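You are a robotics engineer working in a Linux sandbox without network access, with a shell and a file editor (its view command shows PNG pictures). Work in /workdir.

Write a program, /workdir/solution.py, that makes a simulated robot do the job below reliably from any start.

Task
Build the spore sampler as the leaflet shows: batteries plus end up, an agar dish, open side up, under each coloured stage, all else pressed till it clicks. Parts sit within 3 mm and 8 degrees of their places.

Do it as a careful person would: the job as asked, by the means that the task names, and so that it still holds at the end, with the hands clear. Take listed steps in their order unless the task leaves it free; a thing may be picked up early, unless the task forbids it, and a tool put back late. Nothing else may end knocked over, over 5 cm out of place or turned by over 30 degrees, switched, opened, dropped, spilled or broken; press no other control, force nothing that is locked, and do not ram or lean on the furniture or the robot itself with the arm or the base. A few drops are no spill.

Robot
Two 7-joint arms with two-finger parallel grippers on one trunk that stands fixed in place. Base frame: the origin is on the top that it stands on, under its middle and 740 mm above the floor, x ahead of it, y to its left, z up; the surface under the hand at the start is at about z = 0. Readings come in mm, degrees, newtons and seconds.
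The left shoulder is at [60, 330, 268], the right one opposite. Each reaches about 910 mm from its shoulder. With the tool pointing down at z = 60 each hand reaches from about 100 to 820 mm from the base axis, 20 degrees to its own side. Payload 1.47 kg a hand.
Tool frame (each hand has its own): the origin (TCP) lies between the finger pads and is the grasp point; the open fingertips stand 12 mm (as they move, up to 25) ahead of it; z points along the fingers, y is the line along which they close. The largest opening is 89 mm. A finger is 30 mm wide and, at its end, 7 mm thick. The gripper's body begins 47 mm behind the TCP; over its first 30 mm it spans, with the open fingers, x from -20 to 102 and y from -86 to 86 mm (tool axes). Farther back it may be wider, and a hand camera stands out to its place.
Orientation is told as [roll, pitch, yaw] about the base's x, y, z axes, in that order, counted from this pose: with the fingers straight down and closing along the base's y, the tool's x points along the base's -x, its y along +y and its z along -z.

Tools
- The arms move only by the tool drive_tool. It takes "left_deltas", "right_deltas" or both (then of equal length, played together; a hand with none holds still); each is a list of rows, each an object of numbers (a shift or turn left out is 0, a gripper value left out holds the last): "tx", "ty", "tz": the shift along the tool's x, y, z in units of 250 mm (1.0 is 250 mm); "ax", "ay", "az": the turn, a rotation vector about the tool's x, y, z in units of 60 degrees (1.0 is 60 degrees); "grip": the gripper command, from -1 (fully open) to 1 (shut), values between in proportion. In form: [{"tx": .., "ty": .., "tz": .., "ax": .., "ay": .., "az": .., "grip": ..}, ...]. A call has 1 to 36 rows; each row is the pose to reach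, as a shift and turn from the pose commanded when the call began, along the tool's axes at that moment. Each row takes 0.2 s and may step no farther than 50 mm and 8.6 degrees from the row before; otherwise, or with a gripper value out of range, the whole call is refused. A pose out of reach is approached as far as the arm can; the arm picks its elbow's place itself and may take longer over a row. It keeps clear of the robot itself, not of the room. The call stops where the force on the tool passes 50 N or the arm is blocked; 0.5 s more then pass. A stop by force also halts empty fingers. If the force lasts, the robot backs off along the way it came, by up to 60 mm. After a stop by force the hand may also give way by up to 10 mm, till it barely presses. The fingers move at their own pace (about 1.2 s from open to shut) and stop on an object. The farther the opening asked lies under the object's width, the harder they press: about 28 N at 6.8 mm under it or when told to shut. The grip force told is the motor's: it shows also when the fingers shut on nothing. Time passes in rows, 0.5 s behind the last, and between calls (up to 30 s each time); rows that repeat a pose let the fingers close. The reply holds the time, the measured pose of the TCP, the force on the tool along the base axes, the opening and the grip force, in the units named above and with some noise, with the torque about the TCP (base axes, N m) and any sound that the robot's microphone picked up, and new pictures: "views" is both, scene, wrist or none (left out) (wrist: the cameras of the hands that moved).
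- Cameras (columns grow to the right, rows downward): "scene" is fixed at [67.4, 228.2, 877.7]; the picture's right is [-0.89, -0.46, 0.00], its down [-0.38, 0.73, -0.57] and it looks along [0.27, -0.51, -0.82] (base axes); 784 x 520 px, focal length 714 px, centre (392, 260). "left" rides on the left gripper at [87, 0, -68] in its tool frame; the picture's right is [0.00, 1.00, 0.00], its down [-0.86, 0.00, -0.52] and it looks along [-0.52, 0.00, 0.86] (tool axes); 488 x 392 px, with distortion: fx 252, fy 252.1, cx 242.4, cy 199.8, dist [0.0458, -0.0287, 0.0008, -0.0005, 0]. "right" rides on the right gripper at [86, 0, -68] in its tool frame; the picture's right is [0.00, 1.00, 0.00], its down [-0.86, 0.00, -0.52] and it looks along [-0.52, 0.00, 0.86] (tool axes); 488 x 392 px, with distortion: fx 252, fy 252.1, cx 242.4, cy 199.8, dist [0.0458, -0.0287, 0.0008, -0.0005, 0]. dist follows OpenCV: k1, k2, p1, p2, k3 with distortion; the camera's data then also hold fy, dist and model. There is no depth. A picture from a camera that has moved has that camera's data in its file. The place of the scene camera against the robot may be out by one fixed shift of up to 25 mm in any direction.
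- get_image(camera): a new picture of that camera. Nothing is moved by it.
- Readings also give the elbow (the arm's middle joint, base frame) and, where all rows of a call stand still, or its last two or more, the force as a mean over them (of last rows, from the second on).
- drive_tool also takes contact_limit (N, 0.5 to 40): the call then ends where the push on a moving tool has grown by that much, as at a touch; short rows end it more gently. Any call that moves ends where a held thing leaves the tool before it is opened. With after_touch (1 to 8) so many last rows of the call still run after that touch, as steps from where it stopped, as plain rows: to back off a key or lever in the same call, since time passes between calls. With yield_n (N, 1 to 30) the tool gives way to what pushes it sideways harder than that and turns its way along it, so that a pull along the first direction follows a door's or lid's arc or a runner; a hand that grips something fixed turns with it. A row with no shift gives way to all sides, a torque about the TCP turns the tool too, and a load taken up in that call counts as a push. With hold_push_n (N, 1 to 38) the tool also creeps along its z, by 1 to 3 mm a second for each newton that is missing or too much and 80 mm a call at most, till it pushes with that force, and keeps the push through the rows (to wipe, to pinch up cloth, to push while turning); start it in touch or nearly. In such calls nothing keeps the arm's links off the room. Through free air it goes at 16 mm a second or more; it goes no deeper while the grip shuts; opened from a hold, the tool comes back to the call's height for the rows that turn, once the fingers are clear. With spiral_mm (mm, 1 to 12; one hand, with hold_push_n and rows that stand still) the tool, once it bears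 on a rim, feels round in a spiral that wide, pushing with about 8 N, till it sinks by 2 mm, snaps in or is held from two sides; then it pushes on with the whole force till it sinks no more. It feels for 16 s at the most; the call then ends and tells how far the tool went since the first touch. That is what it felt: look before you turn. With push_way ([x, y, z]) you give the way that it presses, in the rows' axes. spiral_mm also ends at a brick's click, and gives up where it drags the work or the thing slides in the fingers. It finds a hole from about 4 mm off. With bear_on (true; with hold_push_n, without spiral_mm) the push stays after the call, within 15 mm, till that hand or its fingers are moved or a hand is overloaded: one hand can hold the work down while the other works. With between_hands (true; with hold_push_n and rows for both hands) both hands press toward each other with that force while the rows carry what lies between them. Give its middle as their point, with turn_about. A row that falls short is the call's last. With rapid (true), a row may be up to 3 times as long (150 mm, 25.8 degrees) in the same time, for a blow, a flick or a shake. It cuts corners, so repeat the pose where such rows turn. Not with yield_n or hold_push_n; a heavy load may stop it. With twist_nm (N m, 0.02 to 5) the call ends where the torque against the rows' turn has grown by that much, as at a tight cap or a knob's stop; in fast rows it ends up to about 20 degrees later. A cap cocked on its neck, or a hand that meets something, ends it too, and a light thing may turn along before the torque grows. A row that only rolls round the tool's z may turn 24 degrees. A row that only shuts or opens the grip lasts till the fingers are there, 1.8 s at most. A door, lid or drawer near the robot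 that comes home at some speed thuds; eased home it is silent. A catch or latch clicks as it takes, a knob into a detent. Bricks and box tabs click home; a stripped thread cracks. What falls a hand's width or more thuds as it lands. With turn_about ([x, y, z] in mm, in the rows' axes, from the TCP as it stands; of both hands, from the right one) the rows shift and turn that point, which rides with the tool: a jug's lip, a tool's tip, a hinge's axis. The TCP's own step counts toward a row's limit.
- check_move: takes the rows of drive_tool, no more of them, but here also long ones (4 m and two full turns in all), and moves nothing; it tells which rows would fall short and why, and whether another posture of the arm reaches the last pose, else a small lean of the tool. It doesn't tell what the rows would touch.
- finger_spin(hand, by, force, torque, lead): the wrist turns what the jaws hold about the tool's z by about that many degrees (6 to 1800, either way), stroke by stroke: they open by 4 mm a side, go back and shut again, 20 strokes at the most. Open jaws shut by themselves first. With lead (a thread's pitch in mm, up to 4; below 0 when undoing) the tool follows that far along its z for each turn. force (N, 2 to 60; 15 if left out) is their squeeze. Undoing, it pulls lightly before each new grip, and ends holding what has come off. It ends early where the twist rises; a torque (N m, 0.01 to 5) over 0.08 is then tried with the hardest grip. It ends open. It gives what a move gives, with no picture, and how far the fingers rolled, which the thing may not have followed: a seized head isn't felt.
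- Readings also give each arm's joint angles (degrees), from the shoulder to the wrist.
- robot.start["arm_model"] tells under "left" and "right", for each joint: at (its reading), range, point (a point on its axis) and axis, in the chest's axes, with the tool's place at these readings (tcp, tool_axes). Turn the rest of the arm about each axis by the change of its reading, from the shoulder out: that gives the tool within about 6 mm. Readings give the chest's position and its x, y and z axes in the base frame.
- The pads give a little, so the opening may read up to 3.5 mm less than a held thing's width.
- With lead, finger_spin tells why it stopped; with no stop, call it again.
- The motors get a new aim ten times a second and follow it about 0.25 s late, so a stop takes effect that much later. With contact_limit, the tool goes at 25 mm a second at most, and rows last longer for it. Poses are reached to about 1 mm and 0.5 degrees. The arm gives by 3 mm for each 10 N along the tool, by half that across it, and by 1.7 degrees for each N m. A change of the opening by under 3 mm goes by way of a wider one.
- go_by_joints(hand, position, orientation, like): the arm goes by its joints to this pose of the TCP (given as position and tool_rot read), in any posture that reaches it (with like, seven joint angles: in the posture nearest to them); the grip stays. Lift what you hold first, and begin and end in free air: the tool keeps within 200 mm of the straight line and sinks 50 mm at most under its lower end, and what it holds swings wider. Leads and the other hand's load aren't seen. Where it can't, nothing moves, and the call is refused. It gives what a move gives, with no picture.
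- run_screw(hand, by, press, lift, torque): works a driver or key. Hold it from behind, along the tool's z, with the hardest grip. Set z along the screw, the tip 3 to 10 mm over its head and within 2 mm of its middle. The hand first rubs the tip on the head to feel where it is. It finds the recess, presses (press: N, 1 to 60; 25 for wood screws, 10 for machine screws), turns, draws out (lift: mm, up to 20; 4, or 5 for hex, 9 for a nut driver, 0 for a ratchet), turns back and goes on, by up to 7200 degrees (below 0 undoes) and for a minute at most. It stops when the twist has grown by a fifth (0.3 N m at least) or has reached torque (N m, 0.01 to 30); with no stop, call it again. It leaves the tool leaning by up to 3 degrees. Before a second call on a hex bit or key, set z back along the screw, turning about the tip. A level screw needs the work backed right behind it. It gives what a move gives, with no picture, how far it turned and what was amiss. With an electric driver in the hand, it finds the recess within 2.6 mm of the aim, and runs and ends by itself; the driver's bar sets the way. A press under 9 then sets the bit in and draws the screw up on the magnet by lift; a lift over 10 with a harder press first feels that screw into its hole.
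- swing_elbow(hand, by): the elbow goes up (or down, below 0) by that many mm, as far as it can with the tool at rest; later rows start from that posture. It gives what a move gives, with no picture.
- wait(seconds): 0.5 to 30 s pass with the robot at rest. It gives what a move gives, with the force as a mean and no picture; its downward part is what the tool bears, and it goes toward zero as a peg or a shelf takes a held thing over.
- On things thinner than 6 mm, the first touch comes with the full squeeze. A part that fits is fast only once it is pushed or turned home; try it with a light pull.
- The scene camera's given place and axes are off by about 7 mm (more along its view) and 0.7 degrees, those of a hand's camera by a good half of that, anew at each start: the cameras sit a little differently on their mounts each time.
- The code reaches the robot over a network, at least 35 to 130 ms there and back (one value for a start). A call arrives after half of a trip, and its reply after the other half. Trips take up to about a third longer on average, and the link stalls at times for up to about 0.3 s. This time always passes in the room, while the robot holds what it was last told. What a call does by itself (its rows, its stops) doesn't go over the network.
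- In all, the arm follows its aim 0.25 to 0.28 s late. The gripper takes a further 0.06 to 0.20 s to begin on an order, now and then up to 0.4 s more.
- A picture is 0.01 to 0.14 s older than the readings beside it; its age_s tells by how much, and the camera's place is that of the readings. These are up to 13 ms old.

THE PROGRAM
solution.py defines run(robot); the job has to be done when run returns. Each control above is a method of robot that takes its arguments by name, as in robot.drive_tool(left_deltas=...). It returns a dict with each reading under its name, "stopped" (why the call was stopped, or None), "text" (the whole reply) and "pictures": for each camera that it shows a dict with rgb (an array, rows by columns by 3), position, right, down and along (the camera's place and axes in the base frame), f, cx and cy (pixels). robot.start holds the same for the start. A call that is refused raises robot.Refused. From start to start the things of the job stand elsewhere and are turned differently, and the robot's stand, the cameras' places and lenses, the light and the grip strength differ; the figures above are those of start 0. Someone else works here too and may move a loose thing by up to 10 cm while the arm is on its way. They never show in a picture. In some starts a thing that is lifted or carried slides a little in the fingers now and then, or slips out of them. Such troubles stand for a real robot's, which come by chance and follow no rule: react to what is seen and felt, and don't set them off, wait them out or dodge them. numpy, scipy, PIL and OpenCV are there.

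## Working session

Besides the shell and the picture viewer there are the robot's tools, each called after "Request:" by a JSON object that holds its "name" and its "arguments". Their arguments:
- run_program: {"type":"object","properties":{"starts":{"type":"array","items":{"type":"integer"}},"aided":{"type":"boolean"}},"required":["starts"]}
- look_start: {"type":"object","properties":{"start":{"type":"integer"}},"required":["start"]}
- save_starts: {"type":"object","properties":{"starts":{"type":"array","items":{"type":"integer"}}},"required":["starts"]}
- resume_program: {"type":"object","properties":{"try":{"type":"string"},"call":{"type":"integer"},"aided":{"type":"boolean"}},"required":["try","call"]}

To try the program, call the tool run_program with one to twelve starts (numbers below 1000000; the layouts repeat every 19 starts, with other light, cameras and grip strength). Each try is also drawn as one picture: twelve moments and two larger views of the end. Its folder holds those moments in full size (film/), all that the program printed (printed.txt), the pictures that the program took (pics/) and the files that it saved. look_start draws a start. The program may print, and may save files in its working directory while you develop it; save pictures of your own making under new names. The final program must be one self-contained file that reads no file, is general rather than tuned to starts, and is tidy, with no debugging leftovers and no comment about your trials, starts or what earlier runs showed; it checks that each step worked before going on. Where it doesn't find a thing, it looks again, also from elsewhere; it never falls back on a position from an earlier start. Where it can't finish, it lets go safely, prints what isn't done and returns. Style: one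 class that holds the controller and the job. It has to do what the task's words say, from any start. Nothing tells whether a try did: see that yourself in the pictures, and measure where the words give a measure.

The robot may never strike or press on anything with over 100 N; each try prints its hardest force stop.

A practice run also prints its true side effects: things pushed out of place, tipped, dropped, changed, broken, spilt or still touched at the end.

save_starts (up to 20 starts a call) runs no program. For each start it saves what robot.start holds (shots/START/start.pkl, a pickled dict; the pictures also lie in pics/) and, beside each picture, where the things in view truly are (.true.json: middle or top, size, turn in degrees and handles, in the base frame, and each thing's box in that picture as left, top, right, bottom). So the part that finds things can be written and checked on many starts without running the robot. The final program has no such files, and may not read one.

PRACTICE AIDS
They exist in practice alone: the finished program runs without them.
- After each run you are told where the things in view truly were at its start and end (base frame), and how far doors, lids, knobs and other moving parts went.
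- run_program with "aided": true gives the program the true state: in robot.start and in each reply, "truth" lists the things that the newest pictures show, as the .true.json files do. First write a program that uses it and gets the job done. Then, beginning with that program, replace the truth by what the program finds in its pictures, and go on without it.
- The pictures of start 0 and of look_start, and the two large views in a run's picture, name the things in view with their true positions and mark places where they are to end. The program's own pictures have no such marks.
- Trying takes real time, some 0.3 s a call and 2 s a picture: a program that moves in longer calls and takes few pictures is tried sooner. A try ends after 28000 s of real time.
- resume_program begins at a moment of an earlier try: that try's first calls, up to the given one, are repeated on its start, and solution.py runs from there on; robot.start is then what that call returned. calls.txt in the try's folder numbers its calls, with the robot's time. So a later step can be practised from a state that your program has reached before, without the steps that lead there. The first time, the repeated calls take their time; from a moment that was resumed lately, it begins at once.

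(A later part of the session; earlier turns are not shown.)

```bash
cd /workdir; cat dev_tail.py; cat build.sh; cat pv.py; cat lg.sh; cat sv.sh
```

```text
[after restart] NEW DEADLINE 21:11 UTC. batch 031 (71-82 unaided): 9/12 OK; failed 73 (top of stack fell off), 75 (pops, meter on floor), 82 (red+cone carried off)


import pickle, time, traceback
np.set_printoptions(precision=1, suppress=True, linewidth=200)
def _r(v): return np.round(np.asarray(v,float),1).tolist()
class Dev(SporeSampler):
    def __init__(s, robot):
        s.meta=[]; s.truth=robot.start.get('truth'); s.ncall=0; s.lines=[]; s.t=0; s.brief=[]; s.slips=0
        super().__init__(robot)
    def say(s,*a,brief=False):
        line='%d %.0fs '%(s.ncall,s.t)+' '.join(str(x) for x in a); s.lines.append(line)
        if brief: s.brief.append(line)
    def take(s, reply):
        s.ncall+=1; s.t=reply.get('t',0); st=super().take(reply); h=s.active or 'left'
        if s.trace is not None: s.trace.append((s.pose(h)[0],s.force(h),reply.get('heard')))
        if s.t>s.limit: s.limit=1e9; raise TimeoutError('dev abort')
        if reply.get('heard') or (st and 'contact' not in str(st) and 'push' not in str(st)):
            s.say('  EV',reply.get('heard'),'|',str(st)[:110],'w',s.opening(h),brief=bool(reply.get('heard') not in ('snap',None,'') or (st and not s.quiet)))
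        elif st: s.say('  stop',str(st)[:60],_r(s.pose(h)[0]))
        return st
    quiet=False; limit=2000
    def go(s,hand,position,axes,q):
        n=s.ncall; r=super().go(hand,position,axes,q)
        if r and n==s.ncall: s.ncall+=1; s.say('GO refused',hand,_r(position),r[:200],brief=True)
        return r
    def travel(s,hand,position,axes):
        t=time.process_time(); r=super().travel(hand,position,axes); t=time.process_time()-t
        if not r or t>2: s.say('travel',r,hand,_r(s.aim[hand][0]),'->',_r(position),'cpu %.1f'%t,brief=not r)
        return r
    def snap(s, hand):
        o=s.listen(s.robot.get_image(camera=hand)); s.ncall+=1; o.get('heard') and s.say('  EV pic',o['heard'],brief=True); p=o['pictures'][hand]; s.truth=o.get('truth')
        v=s.view_of(hand,p); v.n=len(s.meta); v.truth=s.truth
        s.meta.append(dict(call=s.ncall,jpg=cv2.imencode('.png',v.rgb)[1],view={k:x for k,x in vars(v).items() if k not in('rgb','layers','held')},
            held=v.held and s.dump(v.held),mount={h:m.copy() for h,m in s.mount.items()},parts=[s.dump(p) for p in s.parts],base=s.base and s.dump(s.base),
            board=s.board and s.dump(s.board),fixtures=s.fixtures,cloths=s.cloths))
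        return v
    def dump(s,t): return {k:(x.name if k=='shape' else id(x) if k=='tag' else x) for k,x in vars(t).items() if k!='appears'}
    def err(s,t,truth=None):
        key=t.shape.name.split()[0] if t.shape.name!='battery' else 'sampler battery'
        key={'battery':'cover'}.get(key,key)
        c=[u for u in (truth or s.truth or []) if key in u['name']]
        if not c: return ''
        m=t.place+t.axes[:,2]*(25.5 if t.shape is BASE else 13.5 if 'stage' in t.shape.name else t.shape.height/2)
        u=min(c,key=lambda u:np.linalg.norm(m-u['centre']))
        return 'ERR%s tilt%s'%(_r(m-u['centre']),u['tilt'])
    def desc(s,t): return '%s %s tilt %.1f like %.2f match %.2f %s'%(t.shape.name,_r(t.place),tilt(t),getattr(t,'likeness',-1),getattr(t,'match',-1),s.err(t))
    def survey(s):
        r=super().survey()
        if r:
            s.say('survey base',_r(s.base.place),'yaw %.0f'%heading(s.base.axes[:,0]),'match %.2f'%s.base.match,'missing',dict(s.missing()),'cpu %.0f'%time.process_time(),brief=True)
            s.say('mounts',s.mount)
            for p in s.parts: s.say('  ',s.desc(p))
        return r
    def install(s,kind,foot):
        s.say('== install',kind); r=super().install(kind,foot)
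        if not r: s.say('FAILED',kind,brief=True)
        return r
    def plan_for(s,part,foot):
        t=time.process_time(); p=super().plan_for(part,foot)
        s.say('plan',part.shape.name,_r(part.place),'tilt %.0f'%tilt(part),p and '%s cost %.1f lean %.0f/%.0f w %.0f open %.0f seat %s'%(p.hand,p.cost,angle(p.hold.axes[:,2],-UP),angle(p.way.axes[:,2],-UP),p.hold.width,p.opening,p.target.seated),'cpu %.1f'%(time.process_time()-t),brief=not p or not p.target.seated)
        return p
    def sight(s,thing,view,slack):
        r=super().sight(thing,view,slack); s.say('  sight v%d'%view.n,s.desc(r),'moved',_r(r.place-thing.place)); return r
    def sight_held(s,hand,view):
        a=s.held[hand]; super().sight_held(hand,view); b=s.held[hand]; d=b.place-a.place; an=angle(a.axes[:,2],b.axes[:,2])
        s.say('  held v%d'%view.n,s.desc(s.in_room(hand)),'change',_r(d),'%.1f deg'%an,brief=b is not a)
    def gone(s,part,views):
        r=super().gone(part,views)
        if r: s.say('  gone',[v.n for v in views],s.desc(part),brief=True)
        return r
    def seek(s,point):
        s.say('seek',_r(point),dict(s.missing()),brief=True); super().seek(point); s.say('seek done',dict(s.missing()),brief=bool(s.missing()))
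    def take_stock(s,views):
        t=time.process_time(); r=super().take_stock(views)
        for p in r: s.say('  found',[views[0].n,views[-1].n],s.desc(p),'cpu %.0f'%(time.process_time()-t),brief=True)
        return r
    def grip(s,hand,part,width):
        r=super().grip(hand,part,width); s.say('  grip',r,'w',s.opening(hand),'at',_r(s.pose(hand)[0]),brief=not r); return r
    def lowered(s,f,hand,target):
        a=s.in_room(hand).place; s.quiet=True; r=f(hand,target); s.quiet=False
        s.say('  lower',target.shape.name,r,'from',_r(a-target.place),'to',_r(s.in_room(hand).place-target.place),'F',_r(s.force(hand)),'un',s.unclicked,brief=not r); return r
    def lower(s,hand,target): return s.lowered(super().lower,hand,target)
    def lower_on_stack(s,hand,target): return s.lowered(super().lower_on_stack,hand,target)
    def press(s,hand,limit):
        p=s.pose(hand)[0]; o=unit((p-s.arms[hand].shoulder)*(1,1,0)); t=np.cross(UP,o)
        s.trace=[]; r=super().press(hand,limit); tr=s.trace; s.trace=None; f0=tr[0][1]
        s.say('  press',limit,'r%.0f b%.0f'%(np.linalg.norm((p-s.arms[hand].shoulder)[:2]),heading(o)),' '.join('%.1f(%.1f,%.1f)%.0f(%.1f,%.1f)%s'%(x[2]-s.z0,(x-p)@o,(x-p)@t,(f-f0)[2],(f-f0)@o,(f-f0)@t,'*'+h.replace(', ','+') if h else '') for x,f,h in tr[1:] if (f-f0)[2]>1 or h),'un',s.unclicked); return r
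    def load(s,hand):
        r=super().load(hand)
        if s.quiet and s.trace is None: s.say('  load',_r(r[0]),_r(r[1]),_r(s.pose(hand)[0]))
        return r
    def press_home(s,hand,part,limits):
        s.z0=part.place[2]+part.shape.top+fingertip(PINCH); s.quiet=True; r=super().press_home(hand,part,limits); s.quiet=False
        s.say('  home',part.shape.name,r,'un',s.unclicked,brief=not r or s.unclicked); return r
    def push_down(s,part,limit):
        s.z0=part.place[2]; super().push_down(part,limit); s.say('  pushed',part.shape.name,s.active,'lean %.0f'%angle(s.aim[s.active][1][:,2],-UP),'un',s.unclicked,brief=True)
    def sight_grip(s,hand):
        a=s.held[hand].place.copy(); super().sight_grip(hand); b=s.held[hand]
        s.say('  gripped v%d'%(len(s.meta)-1),s.desc(s.in_room(hand)),'change',_r(b.place-a),'appears',_r(middle(b.appears)-middle(b)),'%.1f deg'%angle(b.axes[:,2],b.appears.axes[:,2]))
    def listen(s,reply):
        h=str(reply.get('heard')); s.net+=h.count('snap')-h.count('pop'); s.pops+=h.count('pop'); return super().listen(reply)
    net=pops=0
    def drive(s,hand,position,*a,**k):
        r=super().drive(hand,position,*a,**k)
        if r=='fell short': s.say('  fell short',_r(s.pose(hand)[0]-position),s.state['text'][-200:],brief=True)
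        if 'spiral_mm' in k: s.say('  spiral',str(r)[:90],s.state.get('heard'))
        return r
    def follow_base(s,views):
        r=super().follow_base(views); s.say('follow base',r,s.desc(s.last),brief=True); return r
    trace=None
    def judged(s,thing,views):
        r=super().judged(thing,views); s.last=r; return r
    def sits(s,hand,part):
        n=len(s.meta); r=super().sits(hand,part); s.say('  sits',r,'v%d'%n,s.desc(s.last),'off',_r(s.last.place-part.place),brief=not r or len(s.meta)>n+1); return r
def run(robot):
    s=Dev(robot)
    try: s.build(); s.say('END t %.0f net %d pops %d'%(s.t,s.net,s.pops),brief=True); print(s.brief[-1]); globals().get('extra',len)(s) if 'extra' in globals() else 0
    except BaseException: s.say(traceback.format_exc()[-500:] if 'dev abort' not in traceback.format_exc() else 'ABORT',brief=True)
    open('log.txt','w').write('\n'.join(s.lines)+'\n')
    pickle.dump(dict(meta=s.meta,start={k:v for k,v in robot.start.items() if k!='pictures'}),open('meta.pkl','wb'))
    print('\n'.join(l[:130] for l in s.brief[1:] if 'force on the tool changed' not in l)[:500]); print('t %.0f calls %d pics %d cpu %.0f net %d pops %d'%(s.t,s.ncall,len(s.meta),time.process_time(),s.net,s.pops))
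#!/bin/sh
cd /workdir
if [ "$1" = final ]; then cat src/*.py > solution.py; else cat src/*.py dev_tail.py > solution.py; fi
python3 -m py_compile solution.py && wc -l solution.py
"""compact story of clicks"""
import re,sys
for r in sys.argv[1:]:
    o=[];ev=''
    for l in open('/workdir/runs/%s/log.txt'%r):
        n=l.split()[0]
        if 'EV' in l and ('snap' in l or 'pop' in l or 'thud' in l): ev+=''.join({'snap':'S','pop':'P@'+n+' ','thud':'T'}[w] for w in re.findall('snap|pop|thud',l))
        m=re.search(r'== install (\w+)',l) or re.search(r'pushed (\w+ \w+) (\w)\w+ lean (\d+)',l) or re.search(r'(END|ABORT|FAILED)',l) or re.search(r'(left the tool|home .* False|lower .* False|sits False)',l)
        if m:
            if 'pushed' in l: o.append('[%s %s%s:%s]'%(m[1].replace(' stage','').split()[-1],m[2],m[3],ev))
            else: o.append((':'+ev if ev else '')+' '+m[1])
            ev=''
    print(r[-2:],''.join(o).replace(' battery battery','').replace(' dish ',' '))
#!/bin/sh
# lg.sh run from to
awk -v a=$2 -v b=$3 '$1>=a && $1<=b' /workdir/runs/$1/log.txt | grep -v 'EV None | stopped in row [0-9]* ([a-z]* hand): the force on the tool changed' | sed 's/ *| stopped in row [0-9]* ([a-z]* hand): the force on the tool changed.*//; s/, / /g; s/  */ /g' | cut -c1-160
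#!/bin/sh
# sv.sh run [from to]: recovery events
awk -v a=${2:-0} -v b=${3:-99999} '$1>=a && $1<=b' /workdir/runs/$1/log.txt | grep -E "DROP|found|gone|lower.*False|grip False|sits False|home.*False|travel False|plan|left the tool|FAILED|ABORT|follow|END" | grep -v "GO refused" | sed 's/, / /g; s/  */ /g; s/battery cover/cover/; s/\.[0-9] / /g; s/\.[0-9]\]/]/g; s/stopped.*held thing left.*w/LEFT TOOL w/; s/ like / l/; s/ match / m/; s/ F \[.*//; s/^\([0-9]*\) [0-9]*s/\1/' | sed "s/ cost//; s/ open [0-9]*//; s/ ERR\[[-0-9 ]*\]/ T/; s/Ttilt/T/; s/ T tilt/ T/; s/agar //; s/inlet //; s/dust //; s/flow //; s/ stage//" | cut -c1-110
```

```bash
cd /workdir; python3 pv.py 031_start7{1,2,3,4,5,6,7,8,9} 031_start8{0,1,2}
```

```text
71  cover:S purple:S blue:S green:S yellow:S dish[purple r45:P@545 S] red:S cone:S cap:S meter:S END
72  cover:S purple:S blue:S green:S yellow:S red:S cone:S cap:S meter:S END
73  cover home battery cover False:S purple:S blue:S green left the tool:S yellow:S red:S cone[purple r60:SP@675 P@675 P@675 SS][blue r45:][purple r60:P@718 S][cone r0:P@725 P@725 S][red r0:TT][yellow r30:][green r45:][blue r45:][purple r60:S][cover r15:P@872 S][cone r0:][red r0:][yellow r30:][green r45:P@969 ][blue r45:][purple r60:S] cap:T home dust cap False ABORT
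74  cover:S purple:S blue:S green:S yellow:S red:S cone:S cap:S meter:S END
75  cover:S purple:S blue:S green:S yellow:S dish[purple r45:P@441 P@447 P@447 SS][blue r45:][purple r45:P@492 S][yellow r0:P@511 ][green r0:S][blue r45:][purple r45:S] red:S cone:S cap[purple l45:SP@707 S] meter:P@723 P@724 P@724 TTT FAILED END
76  cover:S purple:S left the tool blue:S green:S yellow:S red:S cone:S cap:S meter:S END
77  cover lower battery cover False lower battery cover False lower battery cover False:S purple:S blue:S green:S dish[purple r45:P@504 S] yellow:S red:S cone:S cap:S meter:S END
78  cover:S purple:S blue:S green left the tool:S yellow:S dish[purple l45:P@468 S] red:S cone:S cap:S meter:S END
79  cover:S purple:S blue:S green:S yellow:S red:S cone:S cap:S meter:S END
80  cover:S purple:S blue:S green:S yellow:S red left the tool:S cone left the tool:S cap:S meter:S END
81  cover:S purple:S blue:S green:S lower agar False yellow:S dish[purple r45:P@605 SP@614 ][blue r45:SP@644 ][purple r45:S] red:S cone:S cap:S meter:S END
82  cover:S purple:S blue:S green:S yellow:S red:S cone:S cap[purple l45:P@570 S][blue l45:P@667 ][purple l45:S][cone l0:P@701 ][red l0:P@725 P@725 P@726 SS][yellow l30:SP@748 S][green l45:P@761 S][blue l45:S][purple l45:P@780 S][cap l0:P@788 P@788 ][cover l15:TTTP@822 S][cone l0:][red l0:][yellow l30:P@903 SP@910 S][green l45:P@921 S][blue l45:][purple l45:S] meter:P@967  left the tool:T left the tool[purple l45:SS] END
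```

```bash
cd /workdir; for r in 71 72 73 74 75 76 77 78 79 80 81 82; do echo "--- $r"; awk '/== install cone/,/== install meter/' runs/031_start$r/log.txt | grep -E " press |home|pushed" | head -8 | sed 's/, / /g; s/  */ /g' | cut -c1-260; done
```

```text
--- 71
636 859s press 7 r524 b-51 2.5(0.4,0.2)2(1.0,0.3) 1.4(-0.7,0.1)2(0.6,0.6)*snap un 0
636 859s home inlet cone True un 0
688 920s press 7 r521 b-51 5.6(-0.1,-0.1)1(-0.7,-0.1) 5.4(0.3,0.0)4(-0.3,-0.7) 5.3(0.0,-0.1)6(-0.9,-1.0) 5.2(-0.2,0.1)6(-0.1,-1.1) 5.1(0.4,-0.1)8(-1.2,-0.4) 5.1(0.6,-0.1)8(-1.2,-0.4) un 1
702 931s press 10 r521 b-51 5.4(0.4,0.2)3(-0.5,1.1) 5.1(0.3,-0.1)6(-0.5,1.4) 5.0(0.1,0.3)6(-0.6,-0.4) 4.9(0.3,0.1)8(0.3,0.0) 4.8(-0.0,0.3)9(-0.2,0.3) 3.9(-0.2,-0.1)8(-0.3,1.0)*snap 4.3(-0.1,-0.0)1(-0.2,0.1) un 0
702 931s home dust cap True un 0
--- 72
550 749s press 7 r563 b-54 1.9(0.4,-0.1)2(0.3,2.0) 1.2(-0.7,0.0)4(1.3,0.8)*snap un 0
550 749s home inlet cone True un 0
591 792s press 7 r563 b-54 2.1(-0.1,-0.0)1(1.7,-0.4) 2.0(0.0,0.0)3(1.1,-0.5) 1.9(-0.7,-0.1)4(2.4,-0.1) 1.8(-0.3,-0.2)6(1.6,-0.4) 1.8(-0.5,-0.2)6(1.9,-0.3) 1.7(-0.5,-0.2)8(1.6,-0.5) 1.7(-0.6,-0.3)8(0.6,-0.4) 2.3(-0.9,-0.2)1(1.7,-0.9) un 1
605 807s press 10 r563 b-54 2.9(-0.1,-0.2)1(0.5,0.2) 2.0(-0.0,-0.2)2(1.3,0.6) 1.9(-0.4,0.1)2(0.8,-1.1) 1.8(-0.1,-0.1)4(1.1,-0.2) 1.7(-0.5,-0.1)5(0.8,0.4) 1.7(-0.6,-0.2)8(1.2,1.3) 1.6(-0.5,-0.2)7(0.7,0.4) 1.5(-0.3,-0.2)8(0.3,1.5) 1.5(0.1,-0.2)10(0.2,0.3) 1.5(0.
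619 820s press 14 r562 b-54 2.0(0.4,-0.2)3(-0.9,0.4) 2.0(-0.3,-0.3)2(2.0,0.2) 1.9(0.2,-0.0)6(-1.2,0.7) 1.8(0.0,-0.3)6(-0.2,1.0) 1.8(0.0,-0.3)7(-0.1,-0.1) 1.7(0.1,-0.1)7(1.1,0.5) 1.5(-0.1,-0.1)8(0.0,0.0) 0.6(0.3,-0.1)10(0.0,0.4)*snap 1.8(0.1,-0.3)1(0.7,0.6) un 
619 820s home dust cap True un 0
--- 73
677 914s press 7 r352 b19 4.1(-0.4,0.3)0(-0.6,0.0)*snap+pop+pop+pop 4.6(-0.3,0.2)-0(-0.2,0.1)*snap un 2
677 914s home inlet cone True un 2
693 937s press 8 r356 b16 27.1(0.0,0.0)3(2.8,0.7) 27.1(0.0,0.0)5(2.4,-0.3) 27.1(0.0,0.0)8(2.5,0.5) 27.1(-0.0,-0.1)11(2.7,1.9) 27.1(-0.0,-0.1)11(3.1,1.6) un 1
695 940s pushed purple stage right lean 60 un 1
711 960s press 8 r358 b16 30.9(0.0,0.0)3(-0.7,-0.4) 30.9(0.0,0.0)5(0.1,-1.1) 30.9(-0.0,-0.1)7(-0.6,0.8) 30.9(-0.0,-0.1)10(-0.3,1.3) 30.9(-0.0,-0.1)11(-0.1,1.3) un 1
713 963s pushed blue stage right lean 45 un 1
722 977s press 8 r357 b16 28.2(-0.8,-0.2)5(-3.1,0.5)*snap 28.2(-0.8,-0.2)2(-2.3,-0.2) un 1
724 980s pushed purple stage right lean 60 un 1
--- 74
592 820s press 7 r391 b32 2.4(0.4,-0.1)2(-0.5,-0.2) 1.5(-0.9,0.4)2(0.0,0.2)*snap un 0
592 820s home inlet cone True un 0
630 858s press 7 r388 b32 6.1(-0.0,0.1)2(-1.5,-0.1) 5.9(-0.4,-0.1)4(-0.8,0.5) 5.6(-0.6,0.4)5(-0.1,1.0) 5.4(-0.4,-0.1)6(-0.5,0.1) 5.3(-0.2,0.1)8(-1.1,0.3) 5.3(-0.2,0.2)9(-0.5,-0.5) 9.3(0.5,0.2)-1(-0.8,0.5)*snap un 0
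630 858s home dust cap True un 0
--- 75
651 921s press 7 r420 b37 2.4(0.4,-0.0)1(0.3,0.2) 2.2(0.4,-0.0)3(-0.0,0.3) 1.4(-0.1,-0.5)3(-0.2,0.4)*snap un 0
651 921s home inlet cone True un 0
696 980s press 7 r524 b-50 5.1(-0.1,-0.1)2(0.2,-1.0) 2.4(0.4,-0.0)3(-0.4,-1.0) 2.2(-0.4,0.1)5(1.5,-1.1) 2.1(-0.5,-0.2)6(0.6,-0.4) 2.0(-0.8,-0.0)8(0.8,-0.6) 2.0(-0.9,0.1)8(0.7,-1.0) 2.3(-0.6,0.1)2(0.0,-0.8) 5.2(-0.7,0.4)1(-0.2,-0.6) un 1
709 992s press 10 r523 b-50 2.4(0.2,-0.3)3(-0.0,-0.5) 2.2(-0.4,0.1)3(0.4,-0.6) 2.1(0.1,-0.1)6(-0.1,-0.8) 2.0(-0.3,0.1)6(0.6,-1.5) 2.0(-0.4,0.1)7(0.9,-0.6) 1.9(-0.4,0.2)9(1.2,-0.9) 1.0(-0.5,-0.1)8(1.4,-0.1)*snap+pop un 1
709 992s home dust cap True un 1
720 1010s press 8 r514 b-52 29.2(0.1,0.1)1(0.2,-0.2) 29.3(0.2,-0.1)4(-1.2,0.1)*snap un 0
722 1013s pushed purple stage left lean 45 un 0
--- 76
516 759s press 7 r365 b12 1.9(0.5,0.2)3(1.6,1.2) 1.1(-0.5,0.2)2(2.0,1.2)*snap un 0
516 759s home inlet cone True un 0
556 804s press 7 r365 b12 2.0(0.0,0.1)2(0.3,0.1) 1.9(-0.4,0.1)4(0.8,1.3) 2.1(0.0,0.0)5(0.4,0.6) 2.0(-0.5,-0.1)7(1.1,-0.0) 2.0(-0.5,-0.1)8(0.9,1.4) 2.3(-0.5,-0.1)2(0.8,0.5) 5.5(0.1,0.7)1(0.1,-0.3)*snap un 0
556 804s home dust cap True un 0
--- 77
658 895s press 7 r391 b32 2.1(0.0,0.0)3(-0.6,0.0) 1.3(-0.7,-0.3)3(-0.3,-0.5)*snap un 0
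658 895s home inlet cone True un 0
697 936s press 7 r391 b32 2.0(0.3,-0.1)3(-1.6,-0.5) 2.0(-0.3,0.2)4(-0.9,-0.1) 2.0(-0.2,-0.1)4(-0.7,-0.2) 1.8(0.1,-0.2)8(-1.9,-0.0) 1.8(0.3,-0.3)7(-1.6,0.5) 5.7(-0.1,-0.0)-1(-1.6,0.1)*snap un 0
697 936s home dust cap True un 0
--- 78
574 836s press 7 r419 b38 2.0(-0.1,-0.0)2(0.1,0.6) 1.9(0.0,0.0)2(-0.1,1.2) 1.0(-0.4,0.6)3(-0.0,0.3)*snap un 0
574 836s home inlet cone True un 0
608 876s press 7 r418 b38 2.3(0.8,0.0)1(-1.3,1.4) 1.9(0.8,0.0)3(-0.5,-0.3) 1.8(0.3,0.1)5(-0.4,0.9) 1.8(0.3,0.2)7(-0.4,0.8) 1.8(0.2,0.2)5(-0.0,-0.2) 2.0(0.3,0.3)3(-0.3,-0.8) 5.0(0.4,-0.3)1(-0.9,-0.0)*snap un 0
608 876s home dust cap True un 0
--- 79
579 766s press 7 r452 b-42 1.5(-0.1,0.4)2(0.6,1.1) 0.7(-0.1,-0.2)3(0.2,0.4)*snap un 0
579 766s home inlet cone True un 0
619 806s press 7 r451 b-42 1.7(0.1,0.1)3(0.7,0.4) 1.6(-0.4,-0.2)3(0.4,0.1) 1.5(0.1,-0.1)6(-0.6,-0.3) 1.6(-0.0,-0.3)7(0.1,-0.3) 1.6(-0.0,-0.3)7(0.1,-0.7) 1.9(-0.0,-0.1)1(0.5,-0.1) 7.1(-0.2,-0.1)-1(0.5,0.0)*snap un 0
619 806s home dust cap True un 0
--- 80
617 827s press 7 r488 b47 2.3(0.1,-0.3)2(0.1,0.1) 1.2(-0.8,-0.0)3(-0.2,-0.2)*snap un 0
617 827s home inlet cone True un 0
655 867s press 7 r487 b47 2.5(0.5,0.1)2(1.0,-0.9) 2.4(0.1,0.1)3(1.0,-0.5) 2.3(0.1,0.1)4(0.9,-1.6) 2.3(0.2,0.2)6(0.7,-0.6) 2.2(0.2,0.3)7(0.6,-0.9) 2.2(0.0,0.3)7(1.1,-0.2) 6.4(0.0,0.3)-0(-0.7,0.4)*snap un 0
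655 867s home dust cap True un 0
--- 81
752 1010s press 7 r416 b36 2.1(-0.1,0.1)2(-0.0,-0.2) 1.2(-0.3,-0.5)3(-1.0,-0.2)*snap un 0
752 1010s home inlet cone True un 0
793 1059s press 7 r537 b-51 2.1(0.3,0.1)2(-0.4,0.2) 2.0(0.0,-0.1)4(0.3,-0.5) 1.9(-0.4,0.0)5(0.8,0.0) 1.9(-0.2,-0.1)5(-0.3,-0.7) 1.8(-0.2,0.0)8(-0.7,-0.4) 1.8(-0.2,0.0)8(-0.4,-0.5) 2.1(-0.2,0.0)1(-0.5,-1.0) un 1
808 1071s press 10 r537 b-51 2.2(-0.3,-0.0)2(0.7,0.7) 2.1(-0.0,-0.2)2(0.2,1.1) 2.0(0.1,-0.2)4(-0.1,0.6) 1.9(-0.3,-0.1)6(-0.5,1.3) 1.8(-0.3,-0.1)6(0.5,1.4) 1.8(-0.3,-0.0)7(-0.4,0.9) 1.7(-0.1,-0.0)9(-0.8,0.5) 1.6(-0.1,-0.2)10(0.0,1.3) 0.7(-0.4,-0.0)10(-0.1,0.6)*
808 1071s home dust cap True un 0
--- 82
534 734s press 7 r563 b-54 1.6(-0.5,0.1)1(1.1,1.5) 0.7(-0.8,-0.1)2(-0.7,0.1)*snap un 0
534 734s home inlet cone True un 0
583 785s press 7 r564 b-54 9.5(0.2,0.1)2(-0.2,0.2) 8.9(0.4,0.8)1(0.7,1.1) 7.8(0.7,0.9)4(-0.2,2.0)*pop 1.7(-0.3,0.2)2(-0.2,-0.5) 1.6(-0.2,0.3)4(0.5,-0.6) 1.6(-0.4,0.2)4(-0.1,0.3) 1.6(-0.4,0.1)5(0.3,-0.1) 1.5(-0.2,0.0)6(-0.6,1.3) 1.4(0.0,0.0)7(-1.7,0.1) 1.4(-0.1
604 803s press 10 r564 b-54 12.1(0.1,0.3)1(-0.2,-0.9) 1.7(-0.3,0.1)1(0.4,1.1) 1.6(-0.2,0.1)4(-0.6,0.3) 1.5(-0.4,0.0)5(0.7,1.2) 1.5(-0.4,0.0)6(-0.6,0.4) 1.4(-0.2,0.0)7(-0.1,-0.5) 1.2(-0.1,-0.0)9(-0.2,0.1) 1.1(-0.5,0.2)9(-0.1,0.2) 1.1(-0.5,0.4)8(-0.8,0.4) 1.6(-0
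625 820s press 14 r564 b-54 2.0(-0.0,-0.7)2(1.2,0.1) 1.9(-0.8,0.5)2(0.7,-0.5) 1.8(-0.6,0.4)4(-0.1,-1.7) 1.7(-0.8,0.3)5(0.5,0.1) 1.7(-0.7,0.2)6(0.2,0.4) 1.6(-0.5,0.1)6(0.4,0.4) 1.3(-0.2,-0.2)9(-0.2,-0.8) 1.2(-0.5,-0.0)10(-0.1,-0.8) 1.2(-0.4,0.1)10(0.8,-1.2) 1.8
646 838s press 20 r563 b-54 11.4(0.6,0.1)1(-1.8,0.9) 10.7(-0.3,-0.1)1(-1.2,0.5) 9.1(-0.3,0.1)2(-1.1,0.5) 6.8(-0.5,-0.0)1(-1.8,0.4) 2.1(-0.2,0.3)2(-1.9,0.5) 1.8(-0.7,0.2)3(-0.4,0.6) 1.7(-0.5,0.2)4(-0.7,-0.1) 1.6(-0.7,0.1)6(-1.5,0.7) 1.6(-0.6,0.1)6(-2.5,1.5) 1.4
646 838s home dust cap True un 2
660 856s press 8 r551 b-55 29.4(0.0,0.0)3(-1.5,0.1) 29.4(0.3,-0.6)4(0.7,-0.2)*snap un 1
```

```bash
cd /workdir; ./lg.sh 031_start75 432 512 | cut -c1-200; sed -n '440,460p' runs/031_start75/calls.txt | cut -c1-200
```

```text
434 632s held v97 agar dish [393.3 -74.8 152.9] tilt 0.2 like 0.46 match 0.82 change [0.0 0.0 0.0] 0.0 deg
436 635s load [0.0 -0.2 -0.1] [20.0 -30.0 -10.0] [393.5 -75.2 184.3]
440 638s lower agar dish True from [0.4 0.2 11.4] to [0.4 0.1 1.8] F [0.2 0.5 -0.6] un 0
441 640s EV pop | None w 48.5
443 641s sits True v98 agar dish [392.2 -76.0 144.3] tilt 0.3 like 0.72 match 0.89 off [-0.5 -1.0 1.9]
447 651s EV pop pop
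457 667s EV snap snap | None w 56.1
466 676s press 8 r414 b39 30.6(0.0,0.0)3(-0.7,-2.5) 30.6(0.0,0.0)4(-0.5,-1.5) 30.6(0.0,0.0)7(-1.0,-1.5) 30.6(0.0,0.0)8(-1.1,-2.6) 30.5(0.0,0.0)12(-2.3,-2.4) 30.
468 679s pushed purple stage right lean 45 un 1
484 701s press 8 r421 b38 30.1(0.0,0.0)3(-1.8,-0.6) 30.1(-0.1,-0.1)4(0.0,0.2) 30.1(0.0,0.0)7(-2.0,0.4) 30.1(0.0,0.0)9(-1.6,-1.7) 30.1(0.0,0.0)9(-0.9,-3.0) un 1
486 704s pushed blue stage right lean 45 un 1
492 714s EV pop | None w 56.1
494 717s EV snap | None w 56.1
496 719s press 8 r413 b39 30.5(0.4,0.2)2(-0.9,-1.7)*snap un 1
498 722s pushed purple stage right lean 45 un 1
511 741s EV pop | None w 55.3
440 638.4 s go_by_joints
441 639.6 s drive_tool
442 641.0 s drive_tool
443 641.2 s get_image
444 643.6 s drive_tool
445 645.6 s go_by_joints
446 646.7 s drive_tool
447 650.9 s drive_tool
448 652.6 s drive_tool
449 653.4 s drive_tool
450 654.7 s drive_tool
451 656.6 s go_by_joints
452 658.4 s go_by_joints
453 659.7 s drive_tool
454 663.7 s drive_tool
455 664.6 s drive_tool
456 665.4 s drive_tool
457 666.9 s drive_tool
458 668.6 s wait
459 669.4 s go_by_joints
460 670.3 s go_by_joints
```

```bash
cd /workdir; for r in 71 72 73 74 75 76 77 78 79 80 81 82; do echo "--- $r"; grep -E "lower agar|sits" runs/031_start$r/log.txt | grep -v battery | sed 's/, / /g; s/  */ /g; s/ F \[.*//; s/agar dish//; s/^[0-9]* [0-9]*s//' | cut -c1-110 | paste - - ; done
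```

```text
--- 71
 lower  True from [0.6 0.6 10.8] to [1.0 -0.6 1.8]	 sits True v69  [393.3 -73.3 55.0] tilt 0.6 like 0.58 match 0.78 off [0.7 0.7 0.8]
 lower  True from [-0.1 0.5 12.5] to [0.1 0.3 2.0]	 sits True v80  [393.1 -73.6 77.1] tilt 0.6 like 0.71 match 0.83 off [0.3 0.5 0.6]
 lower  True from [-0.4 -0.0 11.2] to [-0.2 0.1 1.8]	 sits True v91  [392.2 -75.1 98.6] tilt 0.4 like 0.68 match 0.90 off [-0.1 -0.3 0.2]
 lower  True from [-0.9 0.3 10.8] to [-0.1 -0.1 1.8]	 sits True v102  [392.7 -73.6 121.0] tilt 1.1 like 0.73 match 0.91 off [0.2 1.0 0.6]
 lower  True from [0.4 0.2 11.2] to [-0.2 0.0 2.0]	 sits True v117  [393.8 -74.3 143.9] tilt 1.0 like 0.67 match 0.80 off [1.4 0.2 1.6]
--- 72
 lower  True from [0.7 -1.0 9.6] to [-0.3 -0.3 0.9]	 sits True v54  [391.7 -125.7 54.8] tilt 0.4 like 0.61 match 0.78 off [-0.8 -0.5 0.5]
 lower  True from [-0.0 -0.7 11.3] to [0.3 -0.4 2.2]	 sits True v65  [392.1 -125.0 76.9] tilt 0.5 like 0.66 match 0.89 off [-0.3 0.2 0.5]
 lower  True from [0.3 0.3 10.4] to [-0.1 0.4 1.7]	 sits True v76  [392.7 -125.0 99.3] tilt 2.6 like 0.68 match 0.69 off [-0.0 -0.0 0.7]
 lower  True from [0.2 0.1 11.2] to [-0.2 -0.0 1.8]	 sits True v87  [392.8 -125.4 121.4] tilt 0.2 like 0.63 match 0.78 off [-0.1 -0.1 0.8]
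 lower  True from [0.7 -0.1 10.7] to [-0.1 -0.2 2.0]	 sits True v98  [391.7 -125.3 143.5] tilt 0.6 like 0.70 match 0.88 off [-0.4 0.0 0.9]
--- 73
 lower  True from [0.2 -0.4 10.9] to [0.6 0.5 0.3]	 sits True v62  [394.8 -222.1 54.9] tilt 0.7 like 0.68 match 0.90 off [0.9 0.9 0.3]
 lower  True from [-0.2 1.0 11.8] to [-0.2 -0.1 1.5]	 sits True v73  [393.7 -222.8 77.0] tilt 0.7 like 0.69 match 0.92 off [0.5 -0.1 0.6]
 lower  True from [-0.3 -0.8 11.1] to [0.3 -0.6 2.2]	 sits True v86  [394.5 -223.7 99.2] tilt 0.8 like 0.71 match 0.91 off [0.8 -0.8 0.8]
 lower  True from [-0.0 -0.1 11.4] to [-0.5 0.2 1.8]	 sits True v104  [393.6 -222.8 121.1] tilt 0.6 like 0.69 match 0.95 off [-0.1 0.2 0.7]
 lower  True from [-0.1 -0.2 10.7] to [-0.1 0.2 2.0]	 sits True v115  [393.0 -222.2 143.3] tilt 0.7 like 0.70 match 0.94 off [-0.2 0.4 1.0]
--- 74
 lower  True from [0.3 -0.1 10.9] to [0.4 0.0 0.4]	 sits True v67  [393.7 -125.0 54.8] tilt 0.5 like 0.68 match 0.85 off [0.3 -0.1 0.4]
 lower  True from [-0.4 -0.6 11.8] to [-0.9 -0.2 2.0]	 sits True v78  [392.7 -125.4 76.9] tilt 1.0 like 0.64 match 0.94 off [-1.0 -0.2 0.6]
 lower  True from [0.1 -0.2 11.5] to [-0.1 -0.1 2.1]	 sits True v89  [393.3 -126.1 99.5] tilt 1.0 like 0.72 match 0.92 off [-0.2 -0.7 1.6]
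 lower  True from [0.3 -0.2 11.4] to [0.2 -0.1 2.5]	 sits True v100  [393.4 -126.1 121.3] tilt 0.7 like 0.71 match 0.94 off [0.2 -0.7 1.0]
 lower  True from [0.2 -0.2 11.5] to [-0.1 -0.4 2.1]	 sits True v111  [392.7 -125.8 143.5] tilt 0.2 like 0.65 match 0.82 off [0.1 -0.3 1.1]
--- 75
 lower  True from [0.0 -0.1 11.2] to [0.0 0.3 0.5]	 sits True v48  [391.3 -75.7 54.7] tilt 0.2 like 0.62 match 0.93 off [-1.0 -0.6 0.4]
 lower  True from [0.3 0.1 10.9] to [0.3 0.4 1.8]	 sits True v59  [391.5 -75.2 77.0] tilt 0.4 like 0.73 match 0.86 off [-1.1 -0.2 0.6]
 lower  True from [0.3 -0.1 11.1] to [-0.1 -0.3 2.8]	 sits True v76  [392.4 -74.8 98.8] tilt 0.7 like 0.69 match 0.84 off [-0.3 0.2 0.4]
 lower  True from [0.2 -0.1 11.0] to [0.2 -0.1 1.8]	 sits True v87  [392.8 -75.4 121.2] tilt 0.7 like 0.72 match 0.92 off [0.2 -0.3 0.7]
 lower  True from [0.4 0.2 11.4] to [0.4 0.1 1.8]	 sits True v98  [392.2 -76.0 144.3] tilt 0.3 like 0.72 match 0.89 off [-0.5 -1.0 1.9]
--- 76
 lower  True from [-0.2 0.0 10.8] to [0.6 0.6 0.5]	 sits True v51  [416.6 -251.0 55.3] tilt 0.2 like 0.62 match 0.85 off [0.3 -0.2 0.6]
 lower  True from [0.3 -0.2 11.5] to [-0.4 -0.5 2.3]	 sits True v69  [416.6 -252.2 77.1] tilt 0.6 like 0.70 match 0.96 off [-0.0 -0.7 0.3]
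 lower  True from [0.0 -0.6 11.4] to [-0.8 -0.4 1.4]	 sits True v80  [415.9 -252.0 99.5] tilt 0.8 like 0.63 match 0.81 off [-0.2 -0.6 0.7]
 lower  True from [0.6 0.1 10.9] to [-0.2 -0.4 1.7]	 sits True v91  [415.8 -252.4 121.4] tilt 0.3 like 0.68 match 0.95 off [-0.5 -0.9 0.6]
 lower  True from [0.2 -0.1 11.3] to [-0.4 0.2 2.0]	 sits True v102  [415.5 -250.1 143.4] tilt 0.4 like 0.67 match 0.83 off [-0.7 0.9 0.8]
--- 77
 lower  True from [0.1 -0.2 10.9] to [0.1 0.3 0.6]	 sits True v77  [392.6 -125.7 54.6] tilt 0.2 like 0.68 match 0.96 off [0.2 0.3 0.3]
 lower  True from [1.0 0.2 11.3] to [0.0 0.2 2.1]	 sits True v92  [392.2 -124.1 77.6] tilt 0.6 like 0.69 match 0.93 off [-0.2 0.7 1.1]
 lower  True from [-0.0 -0.3 11.9] to [0.1 -0.5 2.3]	 sits True v103  [391.4 -125.4 99.5] tilt 0.5 like 0.65 match 0.83 off [-0.6 -0.3 0.6]
 lower  True from [-0.0 0.2 10.9] to [0.4 0.1 1.9]	 sits True v118  [393.1 -125.7 121.0] tilt 0.3 like 0.46 match 0.68 off [1.6 0.2 -0.1]
 lower  True from [-0.4 0.2 11.2] to [-0.3 0.1 1.8]	 sits True v129  [392.2 -125.6 143.5] tilt 0.2 like 0.61 match 0.94 off [-0.5 0.1 0.7]
--- 78
 lower  True from [0.4 0.2 10.5] to [0.2 0.1 0.7]	 sits True v54  [392.0 -73.5 54.9] tilt 0.4 like 0.64 match 0.86 off [0.0 1.3 0.6]
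 lower  True from [-0.2 -0.0 11.0] to [0.2 -0.2 2.2]	 sits True v65  [392.1 -74.0 77.5] tilt 0.4 like 0.70 match 0.89 off [0.4 0.8 1.0]
 lower  True from [0.2 -0.1 11.8] to [-0.1 -0.1 1.9]	 sits True v76  [391.9 -74.1 99.0] tilt 1.0 like 0.56 match 0.89 off [0.1 0.7 0.7]
 lower  True from [0.2 -0.4 11.0] to [0.2 0.2 1.8]	 sits True v94  [391.7 -74.9 121.6] tilt 0.7 like 0.72 match 0.85 off [-0.1 0.3 1.1]
 lower  True from [0.3 -0.1 11.2] to [0.2 0.2 1.4]	 sits True v105  [391.6 -76.0 143.1] tilt 0.7 like 0.69 match 1.00 off [-0.8 -1.0 0.2]
--- 79
 lower  True from [-0.3 -0.1 10.7] to [0.9 -0.1 1.2]	 sits True v52  [394.6 25.9 55.4] tilt 0.6 like 0.64 match 0.92 off [1.2 0.4 0.6]
 lower  True from [-0.1 -0.2 10.9] to [0.0 -0.1 1.2]	 sits True v63  [392.8 25.8 77.2] tilt 0.6 like 0.53 match 0.86 off [-0.7 0.7 0.3]
 lower  True from [0.7 -0.2 11.5] to [-0.4 -0.4 1.7]	 sits True v80  [392.3 25.2 99.4] tilt 0.8 like 0.63 match 0.93 off [-0.8 -0.1 0.5]
 lower  True from [0.6 -0.5 11.0] to [-0.3 -0.4 1.6]	 sits True v95  [393.5 25.9 122.2] tilt 3.7 like 0.73 match 0.68 off [0.5 0.0 1.4]
 lower  True from [0.2 0.4 11.0] to [-0.2 -0.2 2.1]	 sits True v109  [393.8 25.6 144.0] tilt 0.5 like 0.72 match 0.93 off [0.6 0.1 1.1]
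--- 80
 lower  True from [0.1 0.2 11.4] to [0.6 -0.1 0.4]	 sits True v63  [394.4 24.9 54.8] tilt 0.6 like 0.64 match 0.88 off [0.7 -0.2 0.6]
 lower  True from [-0.4 -0.9 9.9] to [0.2 0.5 2.0]	 sits True v74  [393.9 25.7 77.3] tilt 0.1 like 0.65 match 0.86 off [0.7 0.5 0.9]
 lower  True from [0.0 -0.2 10.8] to [0.2 -0.1 2.8]	 sits True v85  [394.4 24.7 98.8] tilt 0.5 like 0.67 match 0.87 off [0.8 -0.2 0.4]
 lower  True from [0.5 -0.0 11.1] to [-0.4 0.3 2.5]	 sits True v96  [393.1 25.7 121.1] tilt 0.6 like 0.71 match 0.80 off [-0.5 0.7 0.6]
 lower  True from [0.2 -0.3 11.2] to [-0.0 -0.4 1.6]	 sits True v111  [393.8 25.5 142.9] tilt 0.6 like 0.67 match 0.77 off [0.6 -0.0 0.4]
--- 81
 lower  True from [0.2 0.0 10.1] to [-0.0 0.6 1.2]	 sits True v71  [399.3 -85.3 55.1] tilt 0.6 like 0.62 match 0.88 off [0.3 0.6 0.9]
 lower  True from [0.1 -0.0 11.1] to [0.4 -0.3 1.8]	 sits True v82  [398.7 -86.8 76.9] tilt 0.6 like 0.68 match 0.92 off [-0.3 -0.8 0.5]
 lower  True from [-0.3 -0.2 11.0] to [-0.1 -0.3 1.7]	 sits True v93  [398.9 -87.2 99.2] tilt 0.5 like 0.63 match 0.89 off [-0.4 -0.6 0.5]
 lower  False from [-0.2 -0.2 10.5] to [0.8 -1.9 5.4]	 lower  True from [0.3 0.0 11.2] to [0.9 0.0 1.8]
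 lower  True from [-0.9 0.1 10.9] to [0.1 -0.0 1.6]	 sits True v119  [398.3 -87.1 121.6] tilt 0.2 like 0.70 match 0.83 off [-0.3 -0.9 1.0]
 lower  True from [0.4 0.0 11.5] to [0.1 0.3 1.8]	 sits True v134  [399.2 -87.1 143.6] tilt 0.7 like 0.68 match 0.87 off [0.4 -0.6 1.1]
--- 82
 lower  True from [-0.3 -0.3 11.3] to [-0.4 0.3 0.4]	 sits True v52  [391.1 -124.8 55.0] tilt 0.8 like 0.68 match 0.90 off [-1.0 0.7 0.3]
 lower  True from [-1.1 0.0 11.0] to [-0.1 -0.7 1.9]	 sits True v63  [392.1 -124.9 77.3] tilt 0.6 like 0.69 match 0.98 off [-0.8 0.0 0.6]
 lower  True from [-0.5 -0.5 9.7] to [-0.6 -0.1 1.8]	 sits True v78  [391.2 -124.6 99.7] tilt 0.6 like 0.72 match 0.94 off [-0.6 0.2 0.8]
 lower  True from [1.0 0.2 10.7] to [0.2 -0.3 2.7]	 sits True v89  [390.8 -126.0 121.5] tilt 0.3 like 0.71 match 0.93 off [-0.9 -0.6 0.3]
 lower  True from [0.3 0.0 10.7] to [0.0 0.5 1.6]	 sits True v100  [390.9 -125.6 143.4] tilt 0.5 like 0.54 match 0.89 off [-0.9 0.2 0.1]
 sits True v120 dust cap [392.7 -125.0 193.5] tilt 0.3 like 0.59 match 0.90 off [0.2 0.1 0.2]	
```

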